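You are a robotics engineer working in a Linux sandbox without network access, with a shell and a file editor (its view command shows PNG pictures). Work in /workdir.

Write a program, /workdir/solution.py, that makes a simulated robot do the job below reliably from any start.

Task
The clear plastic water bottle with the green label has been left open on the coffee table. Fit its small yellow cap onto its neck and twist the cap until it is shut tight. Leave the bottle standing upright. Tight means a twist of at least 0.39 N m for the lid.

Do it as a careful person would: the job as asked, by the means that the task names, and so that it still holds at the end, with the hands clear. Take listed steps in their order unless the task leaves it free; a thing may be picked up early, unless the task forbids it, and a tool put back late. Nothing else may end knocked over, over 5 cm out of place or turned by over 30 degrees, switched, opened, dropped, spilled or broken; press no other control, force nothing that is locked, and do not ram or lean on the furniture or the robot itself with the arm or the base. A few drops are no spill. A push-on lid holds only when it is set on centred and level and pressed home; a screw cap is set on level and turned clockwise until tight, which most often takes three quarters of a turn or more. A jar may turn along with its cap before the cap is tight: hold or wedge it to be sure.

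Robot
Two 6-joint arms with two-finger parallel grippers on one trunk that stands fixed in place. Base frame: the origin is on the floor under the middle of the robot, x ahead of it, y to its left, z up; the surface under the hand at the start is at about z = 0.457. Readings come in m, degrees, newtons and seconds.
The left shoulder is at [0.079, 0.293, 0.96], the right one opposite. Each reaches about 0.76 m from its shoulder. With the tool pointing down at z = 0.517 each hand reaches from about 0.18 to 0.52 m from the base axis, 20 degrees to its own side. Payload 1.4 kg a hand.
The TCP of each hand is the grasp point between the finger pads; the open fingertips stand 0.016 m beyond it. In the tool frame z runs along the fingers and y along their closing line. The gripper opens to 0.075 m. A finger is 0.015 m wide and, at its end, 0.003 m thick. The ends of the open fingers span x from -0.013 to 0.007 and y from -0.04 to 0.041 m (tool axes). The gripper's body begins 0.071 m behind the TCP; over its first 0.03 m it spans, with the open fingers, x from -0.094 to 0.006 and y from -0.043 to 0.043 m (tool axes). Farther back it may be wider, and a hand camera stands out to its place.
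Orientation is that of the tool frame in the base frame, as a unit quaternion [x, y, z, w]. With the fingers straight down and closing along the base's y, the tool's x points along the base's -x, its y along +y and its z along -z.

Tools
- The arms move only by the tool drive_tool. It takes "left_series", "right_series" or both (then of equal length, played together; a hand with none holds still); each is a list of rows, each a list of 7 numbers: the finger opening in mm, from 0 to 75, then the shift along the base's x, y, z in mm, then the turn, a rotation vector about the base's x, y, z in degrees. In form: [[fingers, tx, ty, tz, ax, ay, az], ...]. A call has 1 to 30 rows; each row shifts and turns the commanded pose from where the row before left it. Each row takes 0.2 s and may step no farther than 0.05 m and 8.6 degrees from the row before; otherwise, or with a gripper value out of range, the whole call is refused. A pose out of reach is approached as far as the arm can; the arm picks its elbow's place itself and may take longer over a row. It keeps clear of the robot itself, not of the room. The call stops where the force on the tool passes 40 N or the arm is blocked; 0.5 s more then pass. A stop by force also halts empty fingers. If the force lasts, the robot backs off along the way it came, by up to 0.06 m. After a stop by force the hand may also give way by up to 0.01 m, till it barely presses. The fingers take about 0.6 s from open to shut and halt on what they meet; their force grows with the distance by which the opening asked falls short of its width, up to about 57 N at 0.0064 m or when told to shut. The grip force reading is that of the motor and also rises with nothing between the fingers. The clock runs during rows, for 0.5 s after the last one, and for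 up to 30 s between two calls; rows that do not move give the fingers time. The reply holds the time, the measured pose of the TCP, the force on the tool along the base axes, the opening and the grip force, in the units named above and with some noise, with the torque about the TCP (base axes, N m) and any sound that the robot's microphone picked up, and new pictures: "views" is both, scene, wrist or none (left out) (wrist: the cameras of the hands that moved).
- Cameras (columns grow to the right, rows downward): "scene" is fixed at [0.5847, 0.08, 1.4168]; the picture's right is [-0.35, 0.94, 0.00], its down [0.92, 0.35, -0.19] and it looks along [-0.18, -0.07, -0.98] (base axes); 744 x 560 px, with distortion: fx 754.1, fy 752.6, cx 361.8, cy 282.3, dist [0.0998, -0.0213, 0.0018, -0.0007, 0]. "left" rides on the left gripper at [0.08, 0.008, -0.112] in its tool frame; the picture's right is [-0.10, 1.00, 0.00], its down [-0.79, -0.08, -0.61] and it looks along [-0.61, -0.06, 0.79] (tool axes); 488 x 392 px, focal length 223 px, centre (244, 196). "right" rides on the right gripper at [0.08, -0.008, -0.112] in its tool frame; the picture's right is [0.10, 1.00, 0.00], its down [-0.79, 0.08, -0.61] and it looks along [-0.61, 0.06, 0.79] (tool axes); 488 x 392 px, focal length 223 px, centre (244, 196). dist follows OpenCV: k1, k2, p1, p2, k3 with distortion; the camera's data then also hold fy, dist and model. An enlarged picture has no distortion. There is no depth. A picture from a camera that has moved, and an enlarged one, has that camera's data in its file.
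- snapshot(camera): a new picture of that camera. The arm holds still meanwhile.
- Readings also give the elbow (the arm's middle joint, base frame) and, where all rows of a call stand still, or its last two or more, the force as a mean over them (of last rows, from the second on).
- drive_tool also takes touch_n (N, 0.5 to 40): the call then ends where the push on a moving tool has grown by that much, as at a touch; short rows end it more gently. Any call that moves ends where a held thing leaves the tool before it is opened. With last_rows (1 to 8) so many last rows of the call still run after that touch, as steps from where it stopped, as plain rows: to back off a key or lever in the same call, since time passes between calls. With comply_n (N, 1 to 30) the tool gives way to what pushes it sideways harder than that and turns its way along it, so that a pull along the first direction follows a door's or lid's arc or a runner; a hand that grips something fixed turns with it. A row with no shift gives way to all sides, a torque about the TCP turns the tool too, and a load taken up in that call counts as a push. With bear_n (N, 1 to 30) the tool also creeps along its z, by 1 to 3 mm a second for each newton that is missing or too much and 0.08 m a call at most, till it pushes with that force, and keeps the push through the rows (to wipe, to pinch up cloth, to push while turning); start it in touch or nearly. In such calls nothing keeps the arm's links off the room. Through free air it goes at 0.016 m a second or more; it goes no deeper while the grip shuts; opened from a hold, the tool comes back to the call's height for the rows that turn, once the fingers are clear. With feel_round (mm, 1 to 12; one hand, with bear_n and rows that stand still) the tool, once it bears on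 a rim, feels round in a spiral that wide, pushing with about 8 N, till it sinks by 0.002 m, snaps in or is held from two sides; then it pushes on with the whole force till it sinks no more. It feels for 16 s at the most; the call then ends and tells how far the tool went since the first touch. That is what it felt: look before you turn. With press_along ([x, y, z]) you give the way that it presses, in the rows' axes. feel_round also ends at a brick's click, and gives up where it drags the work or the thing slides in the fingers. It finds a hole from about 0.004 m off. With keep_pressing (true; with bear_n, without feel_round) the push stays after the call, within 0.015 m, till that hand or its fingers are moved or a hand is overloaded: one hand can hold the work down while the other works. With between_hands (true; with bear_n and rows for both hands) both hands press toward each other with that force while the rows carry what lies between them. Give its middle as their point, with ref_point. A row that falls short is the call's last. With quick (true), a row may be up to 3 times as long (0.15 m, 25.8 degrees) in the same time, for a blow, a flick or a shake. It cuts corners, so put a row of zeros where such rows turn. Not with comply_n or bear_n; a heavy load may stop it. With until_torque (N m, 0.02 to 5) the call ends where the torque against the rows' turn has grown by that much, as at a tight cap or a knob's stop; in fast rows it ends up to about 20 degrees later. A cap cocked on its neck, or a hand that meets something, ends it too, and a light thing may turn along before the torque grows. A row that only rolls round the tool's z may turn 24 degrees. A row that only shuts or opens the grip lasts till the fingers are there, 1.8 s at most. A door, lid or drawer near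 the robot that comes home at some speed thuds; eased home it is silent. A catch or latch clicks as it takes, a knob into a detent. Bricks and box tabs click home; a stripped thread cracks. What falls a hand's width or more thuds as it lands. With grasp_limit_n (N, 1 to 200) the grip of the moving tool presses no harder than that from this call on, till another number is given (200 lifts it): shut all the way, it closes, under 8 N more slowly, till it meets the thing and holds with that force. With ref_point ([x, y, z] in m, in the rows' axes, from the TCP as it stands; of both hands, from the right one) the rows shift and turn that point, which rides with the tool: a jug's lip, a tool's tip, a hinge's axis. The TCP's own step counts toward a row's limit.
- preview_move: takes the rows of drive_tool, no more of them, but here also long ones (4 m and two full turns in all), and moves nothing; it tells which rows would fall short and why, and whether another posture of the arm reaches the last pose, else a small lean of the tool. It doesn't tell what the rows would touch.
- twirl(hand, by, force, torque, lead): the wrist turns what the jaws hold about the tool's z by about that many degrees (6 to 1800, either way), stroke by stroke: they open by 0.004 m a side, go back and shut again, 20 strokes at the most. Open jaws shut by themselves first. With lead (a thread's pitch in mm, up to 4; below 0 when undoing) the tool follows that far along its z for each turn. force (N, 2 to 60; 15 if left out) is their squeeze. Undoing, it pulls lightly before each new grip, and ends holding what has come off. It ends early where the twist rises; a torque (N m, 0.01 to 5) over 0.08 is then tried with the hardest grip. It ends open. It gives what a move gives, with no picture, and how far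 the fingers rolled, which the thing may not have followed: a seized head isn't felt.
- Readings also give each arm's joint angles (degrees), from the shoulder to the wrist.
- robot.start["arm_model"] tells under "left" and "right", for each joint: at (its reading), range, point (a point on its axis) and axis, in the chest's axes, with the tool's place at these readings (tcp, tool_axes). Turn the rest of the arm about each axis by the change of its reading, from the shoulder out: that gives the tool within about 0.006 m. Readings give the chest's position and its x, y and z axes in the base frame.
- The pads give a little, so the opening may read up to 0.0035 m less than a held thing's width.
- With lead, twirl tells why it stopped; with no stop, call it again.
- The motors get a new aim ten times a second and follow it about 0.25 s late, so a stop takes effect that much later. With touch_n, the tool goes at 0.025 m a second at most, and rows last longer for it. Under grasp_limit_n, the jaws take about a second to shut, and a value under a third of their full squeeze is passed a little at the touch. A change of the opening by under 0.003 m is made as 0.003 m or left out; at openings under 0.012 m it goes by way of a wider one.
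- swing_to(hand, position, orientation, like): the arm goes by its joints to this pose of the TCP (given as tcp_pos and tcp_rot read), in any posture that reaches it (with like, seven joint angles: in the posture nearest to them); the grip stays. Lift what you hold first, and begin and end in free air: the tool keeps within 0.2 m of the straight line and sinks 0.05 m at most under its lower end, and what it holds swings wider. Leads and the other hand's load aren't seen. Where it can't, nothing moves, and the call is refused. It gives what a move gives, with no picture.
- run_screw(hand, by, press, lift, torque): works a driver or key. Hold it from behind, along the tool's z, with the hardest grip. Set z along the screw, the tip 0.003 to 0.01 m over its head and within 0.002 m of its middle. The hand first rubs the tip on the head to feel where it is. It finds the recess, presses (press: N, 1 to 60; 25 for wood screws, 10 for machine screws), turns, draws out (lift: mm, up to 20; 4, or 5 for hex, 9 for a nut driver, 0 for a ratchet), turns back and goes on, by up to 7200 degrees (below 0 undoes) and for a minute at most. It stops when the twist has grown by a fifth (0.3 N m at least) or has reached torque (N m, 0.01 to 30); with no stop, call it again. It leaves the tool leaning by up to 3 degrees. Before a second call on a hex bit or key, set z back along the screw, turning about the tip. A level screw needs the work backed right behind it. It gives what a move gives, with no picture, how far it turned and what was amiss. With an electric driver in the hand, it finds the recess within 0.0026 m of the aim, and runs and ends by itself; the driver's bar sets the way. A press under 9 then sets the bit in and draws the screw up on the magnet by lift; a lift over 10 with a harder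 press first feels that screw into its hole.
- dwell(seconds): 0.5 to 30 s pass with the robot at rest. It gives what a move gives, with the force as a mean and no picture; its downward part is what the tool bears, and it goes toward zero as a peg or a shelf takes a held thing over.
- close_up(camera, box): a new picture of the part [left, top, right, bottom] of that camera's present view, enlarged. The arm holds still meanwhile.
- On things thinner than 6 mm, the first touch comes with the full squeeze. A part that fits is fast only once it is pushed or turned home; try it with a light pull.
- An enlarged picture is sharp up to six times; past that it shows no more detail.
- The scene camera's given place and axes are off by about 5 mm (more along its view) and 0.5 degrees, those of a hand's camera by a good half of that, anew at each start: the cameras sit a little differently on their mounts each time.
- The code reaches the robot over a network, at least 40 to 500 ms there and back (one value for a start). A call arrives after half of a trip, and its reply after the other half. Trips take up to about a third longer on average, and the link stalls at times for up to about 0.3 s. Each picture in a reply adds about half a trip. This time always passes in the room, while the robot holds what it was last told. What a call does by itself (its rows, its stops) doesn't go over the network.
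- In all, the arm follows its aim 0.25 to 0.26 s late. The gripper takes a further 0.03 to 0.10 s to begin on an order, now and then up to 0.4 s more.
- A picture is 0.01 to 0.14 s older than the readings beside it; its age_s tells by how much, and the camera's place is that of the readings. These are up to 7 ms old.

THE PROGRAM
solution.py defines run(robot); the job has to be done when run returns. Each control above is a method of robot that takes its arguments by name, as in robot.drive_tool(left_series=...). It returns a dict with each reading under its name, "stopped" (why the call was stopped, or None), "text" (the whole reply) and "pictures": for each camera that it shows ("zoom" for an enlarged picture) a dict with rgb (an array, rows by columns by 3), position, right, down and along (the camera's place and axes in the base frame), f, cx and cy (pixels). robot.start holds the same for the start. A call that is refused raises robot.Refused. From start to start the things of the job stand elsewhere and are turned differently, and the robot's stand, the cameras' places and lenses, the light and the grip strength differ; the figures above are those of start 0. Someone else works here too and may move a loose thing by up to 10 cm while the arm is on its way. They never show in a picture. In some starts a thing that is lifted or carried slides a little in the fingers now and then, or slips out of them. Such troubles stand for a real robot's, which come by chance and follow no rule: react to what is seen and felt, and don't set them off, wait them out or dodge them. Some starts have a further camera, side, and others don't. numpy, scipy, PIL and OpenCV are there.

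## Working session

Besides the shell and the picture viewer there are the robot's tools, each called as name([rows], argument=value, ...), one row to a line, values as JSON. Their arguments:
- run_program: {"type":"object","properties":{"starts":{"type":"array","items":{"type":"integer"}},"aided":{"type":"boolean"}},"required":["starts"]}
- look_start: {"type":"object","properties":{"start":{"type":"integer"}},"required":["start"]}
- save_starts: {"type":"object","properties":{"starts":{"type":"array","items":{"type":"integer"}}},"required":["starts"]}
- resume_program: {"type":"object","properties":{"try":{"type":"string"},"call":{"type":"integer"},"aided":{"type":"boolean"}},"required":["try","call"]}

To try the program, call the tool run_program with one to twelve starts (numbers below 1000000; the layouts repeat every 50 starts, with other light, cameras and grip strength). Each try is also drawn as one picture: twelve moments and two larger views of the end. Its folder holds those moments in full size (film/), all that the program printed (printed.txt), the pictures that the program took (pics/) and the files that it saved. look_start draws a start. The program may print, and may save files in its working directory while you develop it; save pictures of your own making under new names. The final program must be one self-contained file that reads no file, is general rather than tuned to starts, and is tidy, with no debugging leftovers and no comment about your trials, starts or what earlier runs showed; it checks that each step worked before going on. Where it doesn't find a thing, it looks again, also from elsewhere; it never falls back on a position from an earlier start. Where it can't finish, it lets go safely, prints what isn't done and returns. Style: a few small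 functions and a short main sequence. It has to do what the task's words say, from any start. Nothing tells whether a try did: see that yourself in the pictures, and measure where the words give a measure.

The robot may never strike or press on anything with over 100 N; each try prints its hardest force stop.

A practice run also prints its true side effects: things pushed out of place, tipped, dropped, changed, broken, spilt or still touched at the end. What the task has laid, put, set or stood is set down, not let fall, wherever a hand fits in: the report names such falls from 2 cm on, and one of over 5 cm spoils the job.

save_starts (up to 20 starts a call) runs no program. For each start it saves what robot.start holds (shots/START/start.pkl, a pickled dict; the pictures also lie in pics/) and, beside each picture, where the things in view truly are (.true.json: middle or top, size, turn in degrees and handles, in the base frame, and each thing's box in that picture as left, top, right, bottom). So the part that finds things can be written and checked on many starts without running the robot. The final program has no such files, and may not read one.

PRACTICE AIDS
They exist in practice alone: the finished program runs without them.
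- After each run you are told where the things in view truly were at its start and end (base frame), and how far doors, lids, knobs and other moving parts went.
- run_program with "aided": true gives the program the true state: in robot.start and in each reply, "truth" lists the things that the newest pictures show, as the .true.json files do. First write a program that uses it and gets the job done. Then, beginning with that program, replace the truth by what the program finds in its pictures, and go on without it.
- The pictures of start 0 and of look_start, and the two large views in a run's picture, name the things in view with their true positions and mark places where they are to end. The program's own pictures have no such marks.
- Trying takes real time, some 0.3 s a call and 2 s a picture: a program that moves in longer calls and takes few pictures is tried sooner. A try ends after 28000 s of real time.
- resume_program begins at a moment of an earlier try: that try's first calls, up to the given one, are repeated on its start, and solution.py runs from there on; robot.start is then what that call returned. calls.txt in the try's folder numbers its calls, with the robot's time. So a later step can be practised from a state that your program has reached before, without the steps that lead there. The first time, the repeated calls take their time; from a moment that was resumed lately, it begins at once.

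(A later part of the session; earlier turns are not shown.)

```bash
cd /workdir && ls && sed -n 1,420p main.py
```

```text
align.py
bk.py
core.py
creep.py
dev.py
devlib.py
ed1.py
exp.py
exp1.py
exp2.py
exp_phys.py
fitm.py
fitq.py
grab.py
jl.py
kin.py
lag.py
lagm.pkl
lagm.py
lagn.py
lago.py
lagp.py
lagq.py
lay.py
m.png
m0.png
m1.png
m2.png
main.py
main_v1.py
main_v2.py
main_v3.py
main_v4.py
mont.py
nt.sh
ov.py
pics
pl.py
rc.py
rd.py
replay.txt
runs
scenes.pkl
shots
sm.py
solution.py
start0
survey.py
t1.py
t2.py
t3.py
t4.py
t5.py
tl.py
tw.sh
v1.py
v10.py
v11.py
v2.py
v3.py
v4.py
v5.py
v6.py
v7.py
v8.py
v9.py
vis.py
"""Fit the yellow cap on the water bottle and twist it tight.

One hand picks the cap and sets it on the neck, the right hand then holds the bottle, and the left hand twists.
Places are those of the scene camera's frame; each arm learns its own offsets to it from its pictures.
"""
import re
from collections import namedtuple

import cv2
import numpy as np
from scipy.spatial.transform import Rotation

TABLE = 0.457
CRUISE = TABLE + 0.29
UP = np.array([0.0, 0.0, 1.0])
PINCH = np.array([0.002, 0.0, 0.012])
FINGER = np.array([[7, 54, -36], [7, 44.4, -13], [7, 39.6, 12], [-8, 37.5, 13], [-34.6, 37.5, -26]]) / 1000
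ZONE = np.array([[x, y, TABLE + z] for x in (0.2, 0.72) for y in (-0.26, 0.32) for z in (0, 0.2)])
LOOKOUTS = [np.array([x, y, TABLE]) for x, y in ((0.52, -0.06), (0.46, 0.12), (0.34, 0.0))]
WORKPLACE = np.array([0.44, 0.06, TABLE])
SEATED, ON_RIM = 0.0133, 0.0195
LEAN = 8
TWIST = 0.47
FRICTION = np.array([0.2, 0.6, 0.25, 0.25, 0.3, 0.25])  # degrees by which each joint trails its command

# Outlines are strokes of (radius, first angle, last angle, first level, last level, points) in mm and degrees.
Shape = namedtuple("Shape", "name height fillet wall front strokes")
SIDES = (14.6, -85, -85, -4, 3, 6), (14.6, 85, 85, 3, -4, 6)
TOP, SKIRT = (14.5, -100, -260, 5, 5, 20), (14.6, 80, -80, -5.2, -5.2, 24)
CAP = Shape("cap", TABLE + 0.0065, 0.0015, 0.004, 0.008, (*SIDES, TOP, SKIRT))
CAP_FROM_ASIDE = CAP._replace(
    fillet=0.0007, strokes=((15.3, -85, -85, -4, 3, 6), (15.3, 85, 85, 3, -4, 6), (15.5, 80, -80, -6, -6, 24)))
CAPPED = Shape("bottle", TABLE + 0.212, 0.0015, 0.002, 0.008, (*SIDES, TOP, (14.5, 70, -70, -12.5, -12.5, 16)))
CAPPED_FROM_BELOW = CAPPED._replace(strokes=(*SIDES, (14.5, -80, 80, 5, 5, 14)))
COLLAR_FROM_ASIDE = Shape("bottle", TABLE + 0.2, 0.0005, 0.0014, 0.0145, (
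    (15.5, 88, -88, -1.5, -1.5, 24), (15.5, -85, -85, -1, 1.5, 4), (14.5, -60, 60, 1.5, 1.5, 14), (15.5, 85, 85, 1.5, -1, 4)))
COLLAR = COLLAR_FROM_ASIDE._replace(
    strokes=(*COLLAR_FROM_ASIDE.strokes, (15.5, -92, -115, 1.5, 1.5, 5), (15.5, 115, 92, 1.5, 1.5, 5)))


class Trouble(Exception):
    """A step did not work out."""


def unit(vectors):
    return vectors / (np.linalg.norm(vectors, axis=-1, keepdims=True) + 1e-12)


def turn(vector):
    return cv2.Rodrigues(np.asarray(vector, float))[0]


def turn_between(start, end):
    return Rotation.from_matrix(end @ start.T).as_rotvec()


def ahead(heading):
    return np.array([np.cos(np.radians(heading)), np.sin(np.radians(heading)), 0])


def at_height(place, height):
    return np.array([place[0], place[1], height])


def apart(first, second):
    return np.linalg.norm((first - second)[..., :2], axis=-1)


def attitude(heading, tilt):
    """Tool axes with the fingers tilted from straight down toward a heading (degrees)."""
    return turn(np.radians(heading) * UP) @ turn([0, -np.radians(tilt), 0]) @ np.diag([-1.0, 1, -1])


def axes_of(pic):
    return np.array([pic["right"], pic["down"], pic["along"]]).T


def posed(pic, position, axes):
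    return dict(pic, position=position, right=axes[:, 0], down=axes[:, 1], along=axes[:, 2])


def shifted(pic, error):
    return posed(pic, pic["position"] + error[:3], turn(error[3:]) @ axes_of(pic))


def project(pic, points):
    local = (points - pic["position"]) @ axes_of(pic)
    flat = local[..., :2] / np.maximum(local[..., 2:], 1e-3)
    if "dist" in pic:
        r2 = np.minimum(np.square(flat).sum(-1, keepdims=True), 4)
        flat = flat * (1 + pic["dist"][0] * r2 + pic["dist"][1] * r2 ** 2)
    return flat * [pic["f"], pic.get("fy", pic["f"])] + [pic["cx"] - 0.5, pic["cy"] - 0.5]


def sample(pic, image, points):
    pixels = project(pic, points).astype(np.float32)
    return cv2.remap(image.astype(np.float32), pixels[..., 0], pixels[..., 1], cv2.INTER_LINEAR)


def blur(image, sigma):
    return cv2.GaussianBlur(image.astype(np.float32), (0, 0), sigma)


def plane(middle, spread, step):
    x, y = np.mgrid[-spread:spread:step, -spread:spread:step]
    return middle + np.dstack([x, y, 0 * x])


def bare_wood(top_view):
    red, green, blue = np.moveaxis(blur(top_view, 1), -1, 0) + 1
    mask = (abs(red / green - 1.5) < 0.35) & (abs(green / blue - 1.38) < 0.33) & (red > 25)
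    return cv2.erode(cv2.morphologyEx(mask.astype(np.float32), cv2.MORPH_OPEN, np.ones((15, 15))), np.ones((7, 7)))


def grain(top_view, mask, scale):
    shade = np.log(top_view.sum(-1) + 10) * mask
    return blur(shade, scale) / (blur(mask, scale) + 1e-3) - blur(shade, 4 * scale) / (blur(mask, 4 * scale) + 1e-3)


def match_grain(scene, pic, step=0.002):
    """Error of a hand camera's pose and its covariance, by laying its view of the wood over the scene's."""
    grid = plane(at_height(ZONE.mean(0), TABLE), 0.34, step)
    fixed = sample(scene, scene["rgb"], grid)
    wood, error, prior = bare_wood(fixed), np.zeros(6), np.diag([0.02 ** -2] * 3 + [0.1 ** -2] * 3)
    for scale in [8] * 4 + [5] * 4 + [3] * 3 + [2] * 3 + [1.3] * 4:
        view = shifted(pic, error)
        moving, rays = sample(view, pic["rgb"], grid), grid - view["position"]
        mask = wood * bare_wood(moving) * (np.linalg.norm(rays, axis=-1) < -3 * rays[..., 2])
        used = cv2.erode(mask, np.ones((5, 5))) > 0
        if used.sum() < 1500:
            return None
        a, b = (g / g[used].std() for g in (grain(fixed, mask, scale), grain(moving, mask, scale)))
        slope, rays, misfit = np.dstack(np.gradient((a + b) / 2, step))[used], rays[used], (b - a)[used]
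        slope = np.c_[slope, -(slope * rays[:, :2]).sum(1) / rays[:, 2]]
        jac = -np.c_[slope, np.cross(rays, slope)]
        weight = 1 / (5 * np.median(abs(misfit)) ** 2 + misfit ** 2) / (5 * scale ** 2)
        spread = np.linalg.inv(jac.T * weight @ jac + prior)
        error -= spread @ (jac.T * weight @ misfit + prior @ error)
    sure = np.corrcoef(a[used], b[used])[0, 1] > 0.55 and np.trace(spread[:3, :3]) < 0.003 ** 2
    return (error, spread) if sure else None


def edge_normals(lines, eye):
    return unit(np.cross(np.gradient(lines, axis=-2), lines - eye))


def fit_edges(pic, image, outline, start, reaches, freedom):
    """Place and turn (six numbers) that lay an outline on the picture's edges, and the share of it that fits."""
    pose, prior = np.array(start), np.diag(np.array(freedom) ** -2.0)
    for reach in reaches:
        points, normals = outline(pose)
        steps = np.linspace(-reach, reach, 25)
        fall = -np.gradient(sample(pic, image, points[:, None] + steps[:, None] * normals[:, None]), axis=1)
        fall = np.linalg.norm(fall, axis=-1) if image.ndim == 3 else fall.clip(0)
        peak = (fall - 0.6 * fall.max(1, keepdims=True)).clip(0) + 1e-9
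        offset, trust = peak @ steps / peak.sum(1), np.minimum(fall.max(1) / (np.median(fall.max(1)) + 1e-9), 1)
        jac, step = np.c_[normals, np.cross(points - pose[:3], normals)], np.zeros(6)
        for _ in range(5):
            weight = trust / ((reach / 4) ** 2 + (offset - jac @ step) ** 2)
            step = np.linalg.solve(jac.T * weight @ jac + prior, jac.T @ (weight * offset) + prior @ (start - pose))
        pose += step
    return pose, np.mean(trust * (abs(offset - jac @ step) < reach / 3))


def match_fingers(pic, place, rot):
    """How far the wide open fingers appear from where they belong, in the tool's axes."""
    lines = [np.linspace(*FINGER[k:k + 2], 11)[1:-1][::-side] * [1, side, 1] for side in (1, -1) for k in (0, 1, 3)]
    lines, image = place + (np.array(lines) - PINCH) @ rot.T, blur(np.log(pic["rgb"] + 20.0), 0.7)
    points, normals = lines.reshape(-1, 3), edge_normals(lines, pic["position"]).reshape(-1, 3)
    shifts = np.mgrid[-9:10, -9:10, -9:10:3].reshape(3, -1).T / 1000 @ axes_of(pic).T
    inner, outer = (sample(pic, image, points + shifts[:, None] + reach * normals) for reach in (-0.001, 0.001))
    best = shifts[np.linalg.norm(inner - outer, axis=-1).clip(0, 0.4).mean(1).argmax()]
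    pose, share = fit_edges(pic, image, lambda pose: (points + pose[:3], normals), np.r_[best, 0, 0, 0],
                            (0.002, 0.0015, 0.0015), [0.005] * 3 + [1e-6] * 3)
    return pose[:3] @ rot if share > 0.55 else None


def outline_of(shape, centres, eye, axis=UP):
    """Points on the outline of a round shape as the eye sees it, and their outward normals."""
    centres = centres[..., None, :]
    near = unit(eye - centres - ((eye - centres) @ axis)[..., None] * axis)
    lines = []
    for radius, first, last, low, high, count in shape.strokes:
        angles, levels = np.radians(np.linspace([first], [last], count)), np.linspace([low], [high], count)
        spokes = np.cos(angles) * near + np.sin(angles) * np.cross(axis, near)
        lines.append(centres + (radius * spokes + levels * axis) / 1000)
    normals = np.concatenate([edge_normals(line, eye) for line in lines], -2)
    return np.concatenate(lines, -2) + shape.fillet * normals, normals


def yellow(pic):
    red, green, blue = np.moveaxis(blur(pic["rgb"], 0.8), -1, 0)
    return green - blue - 0.3 * abs(red - 1.2 * green)


def likeness(pic, shape, centres):
    """For each centre, how far the shape there is yellow inside and not outside, nor in a ring's hole (0 to 1)."""
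    image, scores = yellow(pic), np.zeros(len(centres))
    purity = image / (blur(pic["rgb"][..., 1], 0.8) + 30)
    front = centres + shape.front * unit(at_height(pic["position"], centres[0, 2]) - centres)
    hopeful = np.flatnonzero(sample(pic, purity, front.reshape(-1, 1, 3)) > 0.15)
    if len(hopeful):
        points, normals = outline_of(shape, centres[hopeful], pic["position"])
        inside, outside, hole = (sample(pic, image, points + reach * normals) for reach in (-shape.wall, 0.002, -0.0055))
        contrast = inside - (np.maximum(outside, hole) if shape is COLLAR else outside)
        edged = (2 * contrast / (abs(inside).mean(1, keepdims=True) + 15)).clip(-0.5, 1).mean(1)
        scores[hopeful] = edged * (sample(pic, purity, points - shape.wall * normals).mean(1) / 0.27).clip(0, 1)
    return scores


def candidates(pic, shape, middle, spread):
    """The few likeliest centres of a shape at its usual height."""
    centres = plane(at_height(middle, shape.height), spread, 0.0015).reshape(-1, 3)
    scores = np.concatenate([likeness(pic, shape, part) for part in np.array_split(centres, len(centres) // 30000 + 1)])
    for _ in range(3):
        best = centres[scores.argmax()]
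        if scores.max() > 0.2:
            yield best
        scores[apart(centres, best) < 0.03] = 0


def measure(pic, shape, guess, leaning=False):
    """Centre and lean of a shape that a close-up shows near the guess, or None."""
    centres = guess + np.mgrid[-10:11, -10:11].reshape(2, -1).T / 1000 @ axes_of(pic).T[:2]
    scores, pixel = likeness(pic, shape, centres), np.linalg.norm(guess - pic["position"]) / pic["f"]
    pose, share = fit_edges(
        pic, yellow(pic), lambda pose: outline_of(shape, pose[:3], pic["position"], turn(pose[3:]) @ UP),
        np.r_[centres[scores > scores.max() - 0.03].mean(0), 0, 0, 0],
        np.maximum([0.003, 0.003, 0.002, 0.0015, 0.001, 0.001], 3 * pixel), [0.02] * 3 + [0.2 if leaning else 1e-6] * 3)
    return pose if share > 0.5 and scores.max() > 0.4 else None


class Camera:
    """The scene camera."""

    def __init__(self, robot, name):
        self.robot, self.name, self.first = robot, name, robot.start["pictures"][name]

    def taken(self, pic):
        return pic

    def view(self):
        return self.first

    def look(self):
        return self.taken(self.robot.snapshot(camera=self.name)["pictures"][self.name])

    def close_up(self, *places):
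        """An enlarged picture of these places and a little around them."""
        view = self.view()
        corners = np.array([place + side * 0.024 * (view["right"] + view["down"]) for place in places for side in (1, -1)])
        pixels, size = project(view, corners), np.array(view["rgb"].shape[1::-1])
        half = size / 2 * np.clip((np.ptp(pixels, axis=0) / size).max(), 1 / 6, 0.98)
        middle = np.clip((pixels.min(0) + pixels.max(0)) / 2, half, size - half)
        box = [int(v) for v in (*(middle - half), *(middle + half))]
        return self.taken(self.robot.close_up(camera=self.name, box=box)["pictures"]["zoom"])

    def spot(self, pic, shape, middle=ZONE.mean(0), spread=0.32):
        """Where a shape is that shows in the picture, if a close-up bears out its outline and its height."""
        for guess in candidates(pic, shape, middle, spread):
            pose, eye = measure(self.close_up(guess), shape, guess), pic["position"]
            if pose is not None and abs(pose[2] - shape.height) < 0.02 + 0.022 * abs(eye[2] - shape.height):
                near = np.linalg.norm(guess - eye) < 0.2
                return pose[:3] if near else eye + (pose[:3] - eye) * (shape.height - eye[2]) / (pose[2] - eye[2])
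        return None


class Hand(Camera):
    """An arm with its gripper and camera. Its place is that of the pinch point, corrected by the learnt offsets."""

    def __init__(self, robot, name):
        super().__init__(robot, name)
        model = {key: np.array(value, float) for key, value in robot.start["arm_model"][name].items()}
        chest, self.live = np.array(robot.start["chest position"]), np.linalg.norm(model["axis"], axis=1) > 0.5
        self.zero, self.limits, self.axes = (model[key][self.live] for key in ("at", "range", "axis"))
        self.pivots, self.home = model["point"][self.live] + chest, (model["tcp"] + chest, model["tool_axes"].T)
        self.offsets, self.doubt = np.zeros(12), np.diag(np.repeat([0.02, 0.04, 0.01, 0.0035], 3) ** 2)
        self.read(robot.start)
        self.aim, self.sag, self.opening, self.other = self.reading, np.zeros(6), 75, None
        place, rot = self.reading
        self.mount = rot.T @ (self.first["position"] - place), rot.T @ axes_of(self.first)

    def read(self, reply):
        self.reply = {key[len(self.name) + 1:]: value for key, value in reply.items() if key.startswith(self.name)}
        self.joints = np.array(self.reply["joint angles"])[self.live]
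        self.reading = np.array(self.reply["tcp_pos"]), Rotation.from_quat(self.reply["tcp_rot"]).as_matrix()

    def forward(self, joints):
        """Place, axes and Jacobian of the TCP at these joint readings."""
        rot, shift, pivots, axes = np.eye(3), np.zeros(3), [], []
        for axis, pivot, angle in zip(self.axes, self.pivots, np.radians(joints - self.zero)):
            pivots.append(rot @ pivot + shift)
            axes.append(rot @ axis)
            rot = rot @ turn(axis * angle)
            shift = pivots[-1] - rot @ pivot
        place = rot @ self.home[0] + shift
        return place, rot @ self.home[1], np.vstack([np.cross(axes, place - pivots).T, np.transpose(axes)])

    def solve(self, place, rot):
        """Joint readings that come nearest to a pose of the TCP."""
        joints, weight = self.joints, np.array([1, 1, 1, 0.2, 0.2, 0.2])
        for _ in range(40):
            now, now_rot, jac = self.forward(joints)
            miss, jac = weight * np.r_[place - now, turn_between(now_rot, rot)], weight[:, None] * jac
            if np.linalg.norm(miss) < 0.0001:
                break
            step = jac.T @ np.linalg.solve(jac @ jac.T + 0.1 * np.linalg.norm(miss) * np.eye(6), miss)
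            joints = np.clip(joints + np.degrees(step), *self.limits.T)
        return joints

    def joint_turns(self, place, rot):
        """How far each joint has to turn to take the TCP from its reading to a pose."""
        now, now_rot, _ = self.forward(self.joints)
        return self.solve(now + place - self.reading[0], rot @ self.reading[1].T @ now_rot) - self.joints

    def bearing(self, place):
        return np.degrees(np.arctan2(*(place - self.pivots[0])[1::-1]))

    def effect(self, joints, camera=None):
        """How the offsets (joints, arm's foot, camera mount) shift and turn the TCP or the camera."""
        place, rot, jac = self.forward(joints)
        if camera is not None:
            jac[:3] += np.cross(jac[3:].T, camera - place).T
        return np.hstack([jac, np.eye(6, 3), np.eye(6, 3) @ rot * (camera is not None)])

    def pose(self):
        error = self.effect(self.joints) @ self.offsets
        rot = turn(error[3:]) @ self.reading[1]
        return self.reading[0] + error[:3] + rot @ PINCH, rot

    def as_read(self, place, rot):
        error = self.effect(self.solve(place - rot @ PINCH, rot)) @ self.offsets
        return place - rot @ PINCH - error[:3], turn(-error[3:]) @ rot

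    def taken(self, pic):
        rot = Rotation.from_matrix(axes_of(pic) @ self.mount[1].T).as_matrix()
        self.reading = pic["position"] - rot @ self.mount[0], rot
        return self.view(pic)

    def view(self, pic=None):
        """A picture's data with the camera where it truly is now."""
        place, rot = self.reading
        pic = posed(pic or self.first, place + rot @ self.mount[0], rot @ self.mount[1])
        return shifted(pic, self.effect(self.joints, pic["position"]) @ self.offsets)

    def learn(self, effect, surprise, noise):
        gain = self.doubt @ effect.T @ np.linalg.inv(effect @ self.doubt @ effect.T + noise)
        self.offsets, self.doubt = self.offsets + gain @ surprise, self.doubt - gain @ effect @ self.doubt

    def calibrate(self, table, pic):
        """Learn the offsets from a picture just taken; gives it back with its pose put right."""
        shift = match_fingers(self.view(pic), *self.pose()) if self.opening == 75 else None
        if shift is not None:
            self.learn(np.eye(12)[9:], -shift, 0.001 ** 2 * np.eye(3))
        found = match_grain(table, self.view(pic))
        if found:
            noise = 4 * found[1] + np.diag(np.repeat([0.0015, 0.004], 3) ** 2)
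            self.learn(self.effect(self.joints, pic["position"]), found[0], noise)
        return self.view(pic)

    def series(self, aims):
        """The rows that take the commanded pose through these poses of the TCP."""
        return {self.name + "_series": [
            [float(v) for v in (self.opening, *1000 * (new[0] - old[0]), *np.degrees(turn_between(old[1], new[1])))]
            for old, new in zip([self.aim] + aims, aims)]}

    def shortfall(self, poses):
        """Roughly the mm by which the arm would miss these poses, each taken a little nearer and a little farther."""
        aims = [self.as_read(place + spare * ahead(self.bearing(place)), rot) for place, rot in poses for spare in (-0.012, 0.012)]
        short = re.search(r"short: row ([^(]+).*?short by ([\d.]+) m and ([\d.]+)", self.robot.preview_move(**self.series(aims))["text"])
        return 4 + 1000 * float(short[2]) + float(short[3]) + 24 * short[1].count(",") if short else 0

    def drive(self, aims, **options):
        """Send the commanded pose through these poses of the TCP, one row each; tells whether all were in reach."""
        for part in (aims[first:first + 30] for first in range(0, len(aims), 30)):
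            before, reply = self.joints, self.robot.drive_tool(**self.series(part), **options)
            self.read(reply)
            if reply["stopped"]:
                self.other.read(reply)
                self.aim, self.other.aim = self.reading, self.other.reading
                raise Trouble(reply["stopped"])
            if "out of reach" in reply["text"]:
                self.aim = self.reading
                return False
            self.aim = part[-1]
            self.learn_sag(self.joints - before)
        return True

    def learn_sag(self, turned):
        """A joint that has turned lags by its sag and its friction; one that sticks lags by anything near its sag."""
        lag = self.joint_turns(*self.aim)
        trailing = 0.4 * self.sag + 0.6 * (lag - np.sign(turned) * FRICTION)
        self.sag = np.where(abs(turned) > 0.25, trailing, self.sag.clip(lag - FRICTION, lag + FRICTION)).clip(-2, 2)

    def glide(self, place, rot, step=0.035):
        """Take the commanded pose straight to a pose of the TCP, slowing down toward the end."""
        start, start_rot = self.aim
        swing, turns = turn_between(start_rot, rot), abs(self.joint_turns(place, rot)).max()
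        rows = max(np.linalg.norm(place - start) / step, np.degrees(np.linalg.norm(swing)) / 8, turns / (250 * step))
        shares = np.sin(np.linspace(0, np.pi / 2, int(1.6 * rows) + 2)[1:])
        return self.drive([(start + (place - start) * share, turn(swing * share) @ start_rot) for share in shares])

    def move(self, place, rot, step=0.035):
        return self.glide(*self.as_read(place, rot), step)

    def settle(self, place, rot, within, step=0.035):
        """Go to a pose, leading each joint by its sag and friction, until the tool is about that near."""
        place, rot = self.as_read(place, rot)
        for slack in np.linspace(0.8, 2.2, 8):
            miss, askew = np.linalg.norm(place - self.reading[0]), np.linalg.norm(turn_between(self.reading[1], rot))
            if miss < slack * within and askew < slack * 0.022:
                return
            need = self.joint_turns(place, rot)
            lead = self.sag + FRICTION * (need / 0.15).clip(-1, 1)
            goal, led = self.forward(self.joints + need), self.forward(self.joints + need + lead)
            self.glide(place + led[0] - goal[0], led[1] @ goal[1].T @ rot, step)

    def nudge(self, shift, step=0.035):
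        self.glide(self.aim[0] + shift, self.aim[1], step)
```

```bash
cd /workdir && sed -n 420,900p main.py
```

```text
    def rise(self):
        lacking = CRUISE - self.pose()[0][2]
        if lacking > 0.02:
            self.nudge(lacking * UP)

    def park(self):
        side = np.sign(self.pivots[0][1])
        place = np.array([0.33, 0.33 * side, CRUISE + 0.1])
        if apart(self.pose()[0], place) > 0.04:
            self.rise()
            self.move(place, attitude(-40 * side, 5), step=0.045)
            if np.linalg.norm(self.aim[0] - self.reading[0]) > 0.014:
                self.aim = self.reading

    def clear_way(self):
        """Lift the hand high above the things on the table, and take the other one out of its way."""
        self.rise()
        self.other.park()

    def grip(self, opening, force=200):
        self.opening = opening
        self.drive([self.aim] * 2, grasp_limit_n=force)
        return self.reply["width"]

    def has_cap(self):
        return self.opening == 0 and 0.026 < self.reply["width"] < 0.037


def room_for(hand, cap, heading, neck):
    """The gap between the bottle and a hand that comes down on the cap."""
    wrist = cap - 0.15 * ahead(heading)
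    parts = [(cap - back * ahead(heading), width) for back, width in ((0, 0.035), (0.04, 0.05), (0.08, 0.06), (0.15, 0.06))]
    parts.append((wrist - 0.08 * ahead(hand.bearing(wrist)), 0.05))
    return min(apart(middle, neck) - width for middle, width in parts) - 0.032


def choose(hand, options):
    """The cheapest of (cost, poses, plan) and its cost, where falling short of the poses costs more."""
    best = np.inf, None
    for cost, poses, plan in sorted(options, key=lambda option: option[0]):
        if cost < best[0]:
            best = min(best, (cost + hand.shortfall(poses), plan))
    return best


def ways_to_pick(hand, cap, neck, swerve):
    """Headings and tilts for taking the cap; those that come close to the bottle cost more."""
    for heading in hand.bearing(cap) + np.arange(-75, 76, 15):
        room = 1000 * min(room_for(hand, cap, heading, neck), 0.025)
        for tilt in (45, 48) if room > -5 else ():
            poses = [(place, attitude(heading, tilt)) for place in (at_height(cap, CRUISE), cap)]
            yield 25 - room + abs(heading - hand.bearing(cap) - swerve) / 20 + tilt - 45, poses, (heading, tilt)


def ways_to_neck(hand, neck, swerve):
    """Headings for working on the bottle's neck; those along the arm cost least."""
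    for heading in hand.bearing(neck) + np.arange(-75, 76, 15):
        poses = (at_height(neck, CRUISE), attitude(heading, 45)), (neck, attitude(heading, 45 + LEAN))
        yield abs(heading - hand.bearing(neck) - swerve) / 10, poses, heading


def ways_to_hold(hand, cap, swerve):
    """Headings, tilts and heights for a hold on the bottle's waist, low enough to leave the cap to the other hand."""
    for rank, (tilt, height) in enumerate([(78, TABLE + 0.108), (72, TABLE + 0.098), (82, TABLE + 0.128)]):
        for heading in hand.bearing(cap) + np.arange(0, 76, 15):
            back, rot = cap - 0.1 * ahead(heading), attitude(heading, tilt)
            poses = (back + 0.04 * UP, attitude(heading, 50)), (at_height(back, height), rot), (at_height(cap, height), rot)
            yield 3 * rank + abs(heading - hand.bearing(cap) - 40 - swerve) / 15, poses, (heading, tilt, height)


def ways_to_twist(hand, cap):
    """Tilts at which to take the cap, with the first heading and the sweep of a stroke; upright and far cost least."""
    strokes = [(10, 80, 160), (20, 70, 140), (0, 100, 130), (30, 60, 120), (0, 100, 95), (30, 50, 100), (35, 45, 90),
               (40, 40, 80), (45, 30, 60)]
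    for rank, (tilt, lead, sweep) in enumerate(strokes):
        first = hand.bearing(cap) + lead
        poses = [(cap, attitude(heading, tilt)) for heading in np.linspace(first, first - sweep, 5)]
        yield 2 * rank, [(cap + 0.08 * UP, poses[0][1]), *poses], (tilt, first, sweep)


def sight(hand, *things):
    """Centres and leans of (shape, guess) pairs, from one close-up."""
    pic = hand.close_up(*(guess for _, guess in things))
    poses = [measure(pic, shape, guess, leaning=shape is CAP_FROM_ASIDE and guess[2] > TABLE + 0.1) for shape, guess in things]
    for pose, (shape, _) in zip(poses, things):
        if pose is None:
            raise Trouble(f"the {shape.name} is out of sight")
    return poses


def take_cap(hand, shape, cap, rot, force):
    """Bring the open fingers down round the cap by sight and shut them."""
    hand.opening = 55
    hand.settle(cap + 0.026 * UP, rot, 0.004)
    cap = sight(hand, (shape, cap))[0][:3]
    hand.settle(cap + (0.004 if cap[2] < TABLE + 0.1 else 0.001) * UP, rot, 0.0022, step=0.008)
    hand.grip(0, force)
    if not hand.has_cap():
        raise Trouble("the cap is not between the fingers")
    return cap


def hover_cap(hand, neck, heading, rot, short):
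    """Steer the cap by sight to just over the mouth, a little short of it and with its near edge low.

    It only ever comes down, which keeps the joints' friction the same. Gives the collar's place.
    """
    sightings = [neck]
    hand.move(neck + 0.06 * UP, rot)
    hand.move(neck + 0.038 * UP, rot)
    for _ in range(14):
        cap, collar = sight(hand, (CAP_FROM_ASIDE, hand.pose()[0]), (COLLAR_FROM_ASIDE, neck))
        sightings.append(collar[:3])
        neck, askew = np.median(sightings[-4:], axis=0), cap[3:] - np.radians(LEAN) * ahead(heading - 90)
        miss = neck - short * ahead(heading) + (ON_RIM + 0.0045) * UP - cap[:3]
        if miss[2] < -0.008 and np.linalg.norm(askew) > 0.08:
            rot = turn(-askew) @ rot
            hand.move(neck + 0.06 * UP, rot)
            hand.move(neck + 0.038 * UP, rot)
        elif miss[2] > -0.002 and abs(miss @ ahead(heading)) < 0.0018 and abs(miss @ ahead(heading + 90)) < 0.001:
            break
        else:
            hand.nudge(at_height(0.6 * miss, np.clip(miss[2], -0.005, 0)))
    if np.linalg.norm(miss) > 0.006:
        raise Trouble("the cap does not get over the bottle's mouth")
    return neck


def height_over(hand, cap, collar):
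    """How high the cap stands over the collar, taking the two to be equally far from the camera."""
    eye = hand.view()["position"]
    return cap[2] - eye[2] - (collar[2] - eye[2]) * apart(cap[:3], eye) / apart(collar[:3], eye)


def hook_cap(hand, neck, heading):
    """Let the cap down on the rim and slide it ahead till its edge hooks the neck and it sinks; tells whether it did."""
    start = hand.pose()[0]
    hand.nudge(-0.006 * UP, step=0.003)
    for _ in range(10):
        cap, collar = sight(hand, (CAP_FROM_ASIDE, hand.pose()[0]), (COLLAR_FROM_ASIDE, neck))
        height, pressing = height_over(hand, cap, collar), hand.reading[0][2] - hand.aim[0][2] > 0.008
        if height < ON_RIM - 0.003:
            return True
        if (hand.pose()[0] - start) @ ahead(heading) > 0.008:
            break
        hand.nudge(0.0012 * ahead(heading) - (0.0003 if pressing else 0.002) * UP)
    return False


def twist_of(hand):
    """The torque about the upright that the wrist's roll joint bears."""
    fingers = hand.pose()[1][:, 2]
    return np.dot(hand.reply["moment"], fingers) / fingers[2]


def wring(hand, sweep, idle):
    """One clockwise stroke, in steps that shorten under strain; tells whether the twist rose to tight.

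    `idle` collects the readings taken while the cap runs free, which are the joint's own friction.
    """
    (pivot, rot), angle, twists = hand.pose(), 4, [0.0]
    while angle < sweep and sum(twist > 0.3 for twist in twists) < 10:
        if not (hand.move(pivot, turn(-np.radians(angle) * UP) @ rot) and hand.has_cap()):
            break
        twists.append(twist_of(hand) - np.median(idle))
        if np.mean(twists[-2:]) > TWIST:
            return True
        if twists[-1] < 0.12:
            idle.append(twist_of(hand))
        angle += 12 if twists[-1] < 0.12 else 4
    return False


def carry(hand, shift):
    """Lift the held bottle just off the table, move it and stand it down again."""
    place, rot = hand.pose()
    for stage in place + 0.012 * UP, place + shift + 0.012 * UP, place + shift:
        hand.settle(stage, rot, 0.003, step=0.008)


class Job:
    """The steps of the task."""

    def __init__(self, robot):
        self.scene, self.left, self.right = Camera(robot, "scene"), Hand(robot, "left"), Hand(robot, "right")
        self.left.other, self.right.other = self.right, self.left
        self.table, self.carrier, self.origin, self.tilt = self.scene.first, None, None, 45
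        self.offered, self.seated, self.swerve = False, False, 0

    def prepare(self):
        for hand in self.left, self.right:
            hand.calibrate(self.table, hand.first)
            hand.park()
        self.table = self.scene.close_up(*ZONE)
        self.left.calibrate(self.table, self.left.look())

    def views(self, targets):
        """Cameras and their pictures: first the scene's, then each hand's from over one target after another."""
        yield self.scene, self.scene.close_up(*ZONE)
        for target in [places[0] for places in targets if places] + LOOKOUTS:
            for hand in self.right, self.left:
                heading, reach = hand.bearing(target), np.clip(apart(target, hand.pivots[0]) - 0.1, 0.27, 0.48)
                hand.clear_way()
                hand.move(at_height(hand.pivots[0], CRUISE + 0.04) + reach * ahead(heading), attitude(heading, 10))
                yield hand, hand.calibrate(self.table, hand.look())

    def survey(self):
        """Places of the capped bottle's top, or of the open one's collar and the loose cap; two views must agree."""
        shapes = [CAPPED] * self.offered + [COLLAR] + [CAP] * (not self.carrier)
        seen, sure = {shape: [] for shape in shapes}, {}
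        for camera, pic in self.views(seen.values()):
            for shape in shapes:
                place = None if shape in sure else camera.spot(pic, shape)
                if place is not None:
                    if any(apart(place, earlier) < 0.03 for earlier in seen[shape]):
                        sure[shape] = place
                    seen[shape].append(place)
                if CAPPED in sure or (COLLAR in sure and (self.carrier or CAP in sure)):
                    return sure
        raise Trouble(f"the {'cap' if COLLAR in sure else 'bottle'} is not to be seen")

    def confirm(self, hand, shape, place):
        """Look at a thing from near by: its exact place, provided that it is still there."""
        seen = hand.spot(hand.calibrate(self.table, hand.look()), shape, place, 0.05)
        if seen is None or apart(seen, place) > 0.025:
            raise Trouble(f"the {shape.name} is no longer where it was")
        return seen

    def look_over(self, hand, shape, place):
        """Take a hand high over the bottle's neck; gives its heading, and the neck's place as it sees it."""
        hand.clear_way()
        heading = choose(hand, ways_to_neck(hand, place, self.swerve))[1]
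        hand.move(at_height(place, CRUISE), attitude(heading, 45))
        return heading, self.confirm(hand, shape, place)

    def plan_pick(self, cap, neck):
        for hand, limit in (self.right, 25), (self.left, 45), (self.right, 45):
            hand.clear_way()
            cost, plan = choose(hand, ways_to_pick(hand, cap, neck, self.swerve))
            if cost < limit:
                return hand, *plan
        raise Trouble("no hand reaches the cap")

    def pick_cap(self, cap, neck):
        hand, heading, tilt = self.plan_pick(cap, neck)
        rot, back = attitude(heading, tilt), cap - 0.02 * ahead(heading)
        hand.move(at_height(back, CRUISE), rot)
        hand.opening = 55
        hand.move(back + 0.07 * UP, rot)
        self.origin = take_cap(hand, CAP_FROM_ASIDE, self.confirm(hand, CAP, cap), rot, 20), rot
        self.carrier, self.tilt = hand, tilt
        hand.nudge(0.03 * UP, step=0.015)

    def set_cap_on(self, hand, neck):
        heading, neck = self.look_over(hand, COLLAR, neck)
        rot, self.offered, self.seated = attitude(heading, self.tilt + LEAN), True, False
        for short in 0.003, 0.0045, 0.002, 0.003, 0.006:
            neck = hover_cap(hand, neck, heading, rot, short)
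            if hook_cap(hand, neck, heading):
                hand.grip(55)
                self.carrier = None
                hand.nudge(0.03 * UP, step=0.015)
                return neck + SEATED * UP
            hand.nudge(0.03 * UP)
        raise Trouble("the cap does not go over the neck")

    def visit(self, hand, cap):
        """Bring a hand just over the cap on the bottle, unless it is there; gives the cap's place as it sees it."""
        if np.linalg.norm(hand.pose()[0] - cap) > 0.05:
            heading, cap = self.look_over(hand, CAPPED, cap)
            hand.move(cap + 0.03 * UP, attitude(heading, 45))
        return cap

    def check_seat(self, hand, cap):
        """See that the cap sits squarely on the neck; if it does not, take it off again."""
        cap = self.visit(hand, cap)
        cap, collar = sight(hand, (CAP_FROM_ASIDE, cap), (COLLAR_FROM_ASIDE, cap - SEATED * UP))
        if height_over(hand, cap, collar) > SEATED + 0.0025 or np.linalg.norm(cap[3:]) > 0.09:
            take_cap(hand, CAP_FROM_ASIDE, cap[:3], hand.pose()[1], 20)
            self.carrier, self.tilt = hand, np.degrees(np.arccos(-hand.pose()[1][2, 2]))
            raise Trouble("the cap sat askew")
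        self.seated = True
        return cap[:3]

    def hold_bottle(self, cap):
        hand, cap = self.right, self.visit(self.right, cap)
        heading, tilt, height = choose(hand, ways_to_hold(hand, cap, self.swerve))[1]
        way, aside, rot = ahead(heading), ahead(heading + 90), attitude(heading, tilt)
        hand.opening = 75
        hand.move(cap - 0.1 * way + 0.04 * UP, attitude(heading, 50))
        hand.settle(at_height(cap - 0.1 * way, height), rot, 0.004)
        waist = at_height(cap + aside * ((self.confirm(hand, CAPPED_FROM_BELOW, cap) - cap) @ aside), height)
        for depth in -0.05, -0.02, 0.008:
            hand.settle(waist + depth * way, rot, 0.002, step=0.015)
        if not 0.05 < hand.grip(0, 36) < 0.068:
            raise Trouble("the bottle is not between the fingers")

    def make_room(self, cap):
        """A plan for the strokes and the cap's place; a bottle too near for both arms is moved outward first."""
        for _ in range(4):
            cost, plan = choose(self.left, ways_to_twist(self.left, cap))
            if cost < 24:
                return cap, plan
            shift = 0.04 * unit(at_height(WORKPLACE - cap, 0))
            carry(self.right, shift)
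            cap = cap + shift
        raise Trouble("the left hand has no room to twist")

    def tighten(self, cap, tilt, heading, sweep):
        """Twist stroke by stroke until the cap is tight, and is so again in a fresh grip."""
        hand, rot, idle, tight = self.left, attitude(heading, tilt), [0.12], 0
        hand.move(cap + 0.08 * UP, rot)
        cap = self.confirm(hand, CAPPED, cap)
        for _ in range(4 + 300 // sweep):
            cap = take_cap(hand, CAPPED, cap, rot, 48)
            tight = tight + 1 if wring(hand, sweep, idle) else 0
            if tight == 2:
                return
            hand.grip(55)
            hand.nudge(0.03 * UP)
        raise Trouble("the cap does not come tight")

    def close_bottle(self):
        places = self.survey()
        if CAPPED not in places and not self.carrier:
            self.pick_cap(places[CAP], places[COLLAR])
        hand = self.carrier or self.right
        top = places[CAPPED] if CAPPED in places else self.set_cap_on(hand, places[COLLAR])
        if not self.seated:
            top = self.check_seat(hand, top)
        self.hold_bottle(top)
        top, plan = self.make_room(top)
        self.tighten(top, *plan)
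        self.withdraw()
        self.look_over(self.right, CAPPED, top)

    def withdraw(self):
        """Let go of all but a cap that is being carried, and move both hands clear."""
        if self.carrier and not self.carrier.has_cap():
            self.carrier = None
        for hand in self.left, self.right:
            place, rot = hand.pose()
            if hand is not self.carrier and hand.opening == 0:
                hand.grip(75 if rot[2, 2] > -0.4 else 55)
            if rot[2, 2] > -0.4:
                hand.move(place - 0.1 * unit(at_height(rot[:, 2], 0)), rot, step=0.015)
            hand.rise()
            hand.opening = 0 if hand is self.carrier else 75
            hand.park()

    def put_cap_back(self):
        hand, (cap, rot) = self.carrier, self.origin
        hand.clear_way()
        hand.move(at_height(cap, CRUISE), rot)
        hand.settle(cap + 0.02 * UP, rot, 0.003)
        hand.settle(cap + 0.004 * UP, rot, 0.0015)
        self.carrier = None
        self.withdraw()


def run(robot):
    job = Job(robot)

    def works(step):
        try:
            step()
            return True
        except (Trouble, robot.Refused) as trouble:
            print(f"{step.__name__}: {trouble}")
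            return False

    works(job.prepare)
    for job.swerve in 0, 0, 20, -20, 40, 0:
        done = works(job.close_bottle)
        if not works(job.withdraw):
            works(job.withdraw)
        if done:
            return
    if job.carrier:
        works(job.put_cap_back)
    print("Not done: the cap is not tight on the bottle.")
```

```bash
cd /workdir && cat dev.py && cat sm.py && cat nt.sh
```

```text
import pickle, os, time as _t
np.set_printoptions(suppress=True,linewidth=200,precision=1)
class Log:
    def __init__(s, robot):
        s.old=[]; s.r=robot; s.start=robot.start
        if 'arm_model' not in robot.start or robot.start.get('time',1)>0:
            a,n=open('/workdir/replay.txt').read().split(); s.old=pickle.load(open('/workdir/runs/'+a+'/log.pkl','rb'))[:int(n)+1]; s.start=s.old[0][2]
        s.Refused=robot.Refused; s.n=0; s.items=[('start',{},s.start)]; s.things={}; s.f=open('notes.txt','w'); s.see(s.start); s.out=s.start; s.t=0
    def see(s,o):
        for t in o.get('truth') or []: s.things[t['name']]=t
    def __getattr__(s,name):
        def call(**kw):
            s.n+=1
            if s.n<len(s.old): nm,kw,out=s.old[s.n]; assert nm==name,(s.n,name)
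            else:
                try: out=getattr(s.r,name)(**kw)
                except s.Refused as e: s.note('   REFUSED',e); s.n-=1; raise
            s.items.append((name,kw,out)); s.see(out); s.out=out; s.t=out.get('time',s.t)
            if out.get('stopped'): s.note('   STOP',out['stopped'])
            snd=[l for l in out['text'].split('\n') if not l.startswith(('time','left_','right_','chest','head pan','left joints','right joints','stopped')) and 'times;' not in l and 'stops so far' not in l and l.strip() not in ('','taken')]
            if snd and name!='preview_move': s.note('   TEXT',snd)
            return out
        return call
    def note(s,*a): print(s.n,'t%.0f'%s.t,*a,file=s.f); s.f.flush()
    def save(s): pickle.dump(s.items,open('log.pkl','wb'))
    def tr(s):
        t=s.things.get('lid'); b=s.things.get('water bottle')
        f=lambda t:'%s y%d t%s'%(np.round(np.array(t['centre'])*1000).astype(int),t['yaw'],t['tilt']) if t else '-'
        return '| lid %s bot %s'%(f(t),f(b)) if s.things else ''
def mm(v): return np.asarray(v)*1000
def patch(r):
    g=globals()
    def wrap(owner,name,after=None,before=None):
        f=owner[name] if isinstance(owner,dict) else getattr(owner,name)
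        def w(*a,**k):
            if before:
                m=before(*a,**k)
                if m: r.note(*m)
            out=f(*a,**k)
            if after:
                m=after(out,*a,**k)
                if m: r.note(*m)
            return out
        w.__name__=name
        if isinstance(owner,dict): owner[name]=w
        else: setattr(owner,name,w)
    last={}
    def true_aim(o,h,*a,**k):
        if r.n<len(r.old):
            aim=None
            for n,kw,out in r.old[:r.n+1]:
                for row in kw.get(h.name+'_series',[]) if n=='drive_tool' else []: aim=(aim[0]+np.array(row[1:4])/1000,turn(np.radians(row[4:]))@aim[1])
                if aim is None or out.get('stopped') or (h.name+'_series' in kw and n=='drive_tool' and 'out of reach' in out['text']): aim=np.array(out[h.name+'_tcp_pos']),Rotation.from_quat(out[h.name+'_tcp_rot']).as_matrix()
            h.aim=aim
    wrap(Hand,'drive',true_aim)
    wrap(g,'fit_edges',lambda o,*a,**k:last.update(q=o[1],p=o[0]))
    wrap(g,'likeness',lambda o,*a,**k:last.update(l=o.max()))
    def sg(o,h,*t):
        if len(o)==2:
            l,b=r.things.get('lid'),r.things.get('water bottle'); fw=unit(at_height(h.pose()[1][:,2],0)); M=np.array([fw,np.cross(UP,fw),UP]); f=lambda v:' '.join('%.1f'%x for x in v)
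            tr=''
            if l and b: tr='T '+f(M@(mm(l['centre'])-mm(b['centre'])-[0,0,94]))+' t%s/%s'%(l['tilt'],b['tilt'])
            return ('  rel',f(M@mm(o[0]-o[1])[:3]),'L',f(np.degrees(M@o[0][3:])[:2]),tr,'N',f(M@mm(o[1][:3]-t[1][1])),'lag %.1f'%mm(h.reading[0]-h.aim[0])[2],'q',*last['qs'][-2:])
    wrap(g,'sight',sg); last['qs']=[]
    wrap(g,'measure',lambda o,pic,shape,guess,**k:last['qs'].append(int(100*last['q'])) or None if o is not None and shape in (CAP_FROM_ASIDE,COLLAR_FROM_ASIDE) and guess[2]>.6 else ('   measure',shape.name[:7],'ok' if o is not None else 'FAIL',mm(last['p'][:3]),'d',mm(last['p'][:3]-guess),'lean',np.degrees(last['p'][3:5]),'q%.2f l%.2f'%(last['q'],last['l']),r.tr()))
    wrap(g,'match_fingers',lambda o,*a:('   fingers',mm(o) if o is not None else None,'q%.2f'%last['q']))
    wrap(g,'match_grain',lambda o,*a:('   grain',)+((mm(o[0][:3]),np.degrees(o[0][3:]),'sd',mm(np.sqrt(np.diag(o[1]))[:3])) if o else (None,)))
    st=lambda h:(h.name,mm(h.pose()[0]),'lag',mm(h.reading[0]-h.aim[0]),'F',h.reply['ft_force'],'w',h.reply['width'],h.reply['grip_force'])
    tr=[]
    wrap(Hand,'glide',lambda o,h,*a,**k:tr.append(h.pose()[0]))
    wrap(Hand,'settle',lambda o,h,p,R,within=None,**k:('  settle',h.name,mm(h.pose()[0]),'miss',*[np.round(mm(p-x)).astype(int) for x in tr],'sag',h.sag),lambda *a,**k:tr.clear())
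    wrap(Hand,'nudge',lambda o,h,s,*a,**k:('  nudge',mm(s),*st(h)) if np.linalg.norm(s)>.012 else None)
    wrap(Hand,'grip',lambda o,h,*a:('  grip',a,*st(h)))
    tw=[]
    def wr(o,h,*a):
        m='  wring',o,'idle %.2f'%np.median(a[1]),' '.join('%.2f'%x for x in tw),'w%.4f'%h.reply['width'],r.tr(); tw.clear(); return m
    wrap(g,'twist_of',lambda o,*a:None if tw and tw[-1]==o else tw.append(o)); wrap(g,'wring',wr); wrap(g,'carry',lambda o,h,s:('  carry',mm(s),r.tr()))
    wrap(g,'height_over',lambda o,*a:('     happ %.1f'%mm(o),))
    wrap(g,'hook_cap',lambda o,*a:('  hook',o)); wrap(g,'choose',lambda o,h,*a:('  choose',h.name,'%.1f'%o[0],np.round(o[1],3) if o[1] is not None else None))
    for n in ('prepare','survey','pick_cap','set_cap_on','check_seat','hold_bottle','make_room','tighten','withdraw','put_cap_back'):
        wrap(Job,n,before=lambda *a,n=n:(n.upper(),r.tr()))
    g['print']=lambda *a,**k:(_print(*a,**k),None if 'file' in k else r.note('PRINT',*a))[0]
_run=run; _print=print
def run(robot):
    r=Log(robot); patch(r)
    try:
        _run(r); r.snapshot(camera='scene'); r.note('END',r.tr())
    finally: r.save()
# one-paragraph summary per run
import sys,glob,re,pickle,numpy as np
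for d in sorted(glob.glob(f'runs/{sys.argv[1]}_start*'),key=lambda d:int(d.split('start')[1])):
    try: L=open(d+'/notes.txt').read().split('\n')
    except: print(d,'no notes'); continue
    out=[]; y0=None
    def rel(l):
        y=re.findall(r' y(-?\d+)',l); return int(y[0])-int(y[1]) if len(y)==2 else 0
    for l in L:
        w=l.split()
        if len(w)<3: continue
        if w[2]=='SET_CAP_ON': y0=None
        if w[2]=='HOLD_BOTTLE' and y0 is None: y0=rel(l)
        t=re.sub(r'[][(),]|np.float64|array','',l).split()
        if w[2] in('SURVEY','PICK_CAP','SET_CAP_ON','CHECK_SEAT','HOLD_BOTTLE','MAKE_ROOM','TIGHTEN','WITHDRAW','PUT_CAP_BACK'): out.append(w[2][:2]+w[0])
        elif w[2]=='hook': out.append('h'+w[3][0])
        elif w[2]=='choose' and float(t[4])>2: out.append('c('+' '.join('%.3g'%float(x) for x in t[4:] if x!='None')+')')
        elif w[2]=='PRINT': out.append('!'+w[0]+' '+' '.join(w[4:])[:50]+'!')
        elif w[2]=='STOP' and 'torque grew' not in l: out.append('STOP'+w[0]+':'+' '.join(w[3:])[:60])
        elif w[2]=='TEXT':
            m=re.search(r'\(row \d+: ([^;]+); short by ([\d.]+)',l); x='T:'+(m[1][8:]+' '+m[2] if m else ' '.join(w[3:])[:70])
            if not out or out[-1][:14]!=x[:14]: out.append(x+'@'+w[0])
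        elif w[2]=='wring':
            v=l.split(' w0')[0].split()[5:]; out.append('W'+w[3][0]+'%d:'%(len(v)-1)+'/'.join(x.replace('0.','.') for x in v[-2:]))
        elif w[2]=='carry': out.append('CARRY')
        elif w[2]=='END': out.insert(0,'[%s %s turned %s]'%(w[1],' '.join(t[5:8]+t[9:10]+t[-1:]),(y0-rel(l))%360 if y0 is not None else None))
    print(d.split('start')[1]+':',' '.join(out)[:int(sys.argv[2]) if len(sys.argv)>2 else 600])
#!/bin/bash
sed 's/np.float64//g; s/array//g; s/[][(),]//g; s/\. / /g; s/  */ /g' runs/$1/notes.txt | awk -v a=${2:-0} -v b=${3:-9999} '$1>=a && $1<=b' | sed 's/^\([0-9]*\) t[0-9]* /\1 /' | cut -c1-${4:-150}
```

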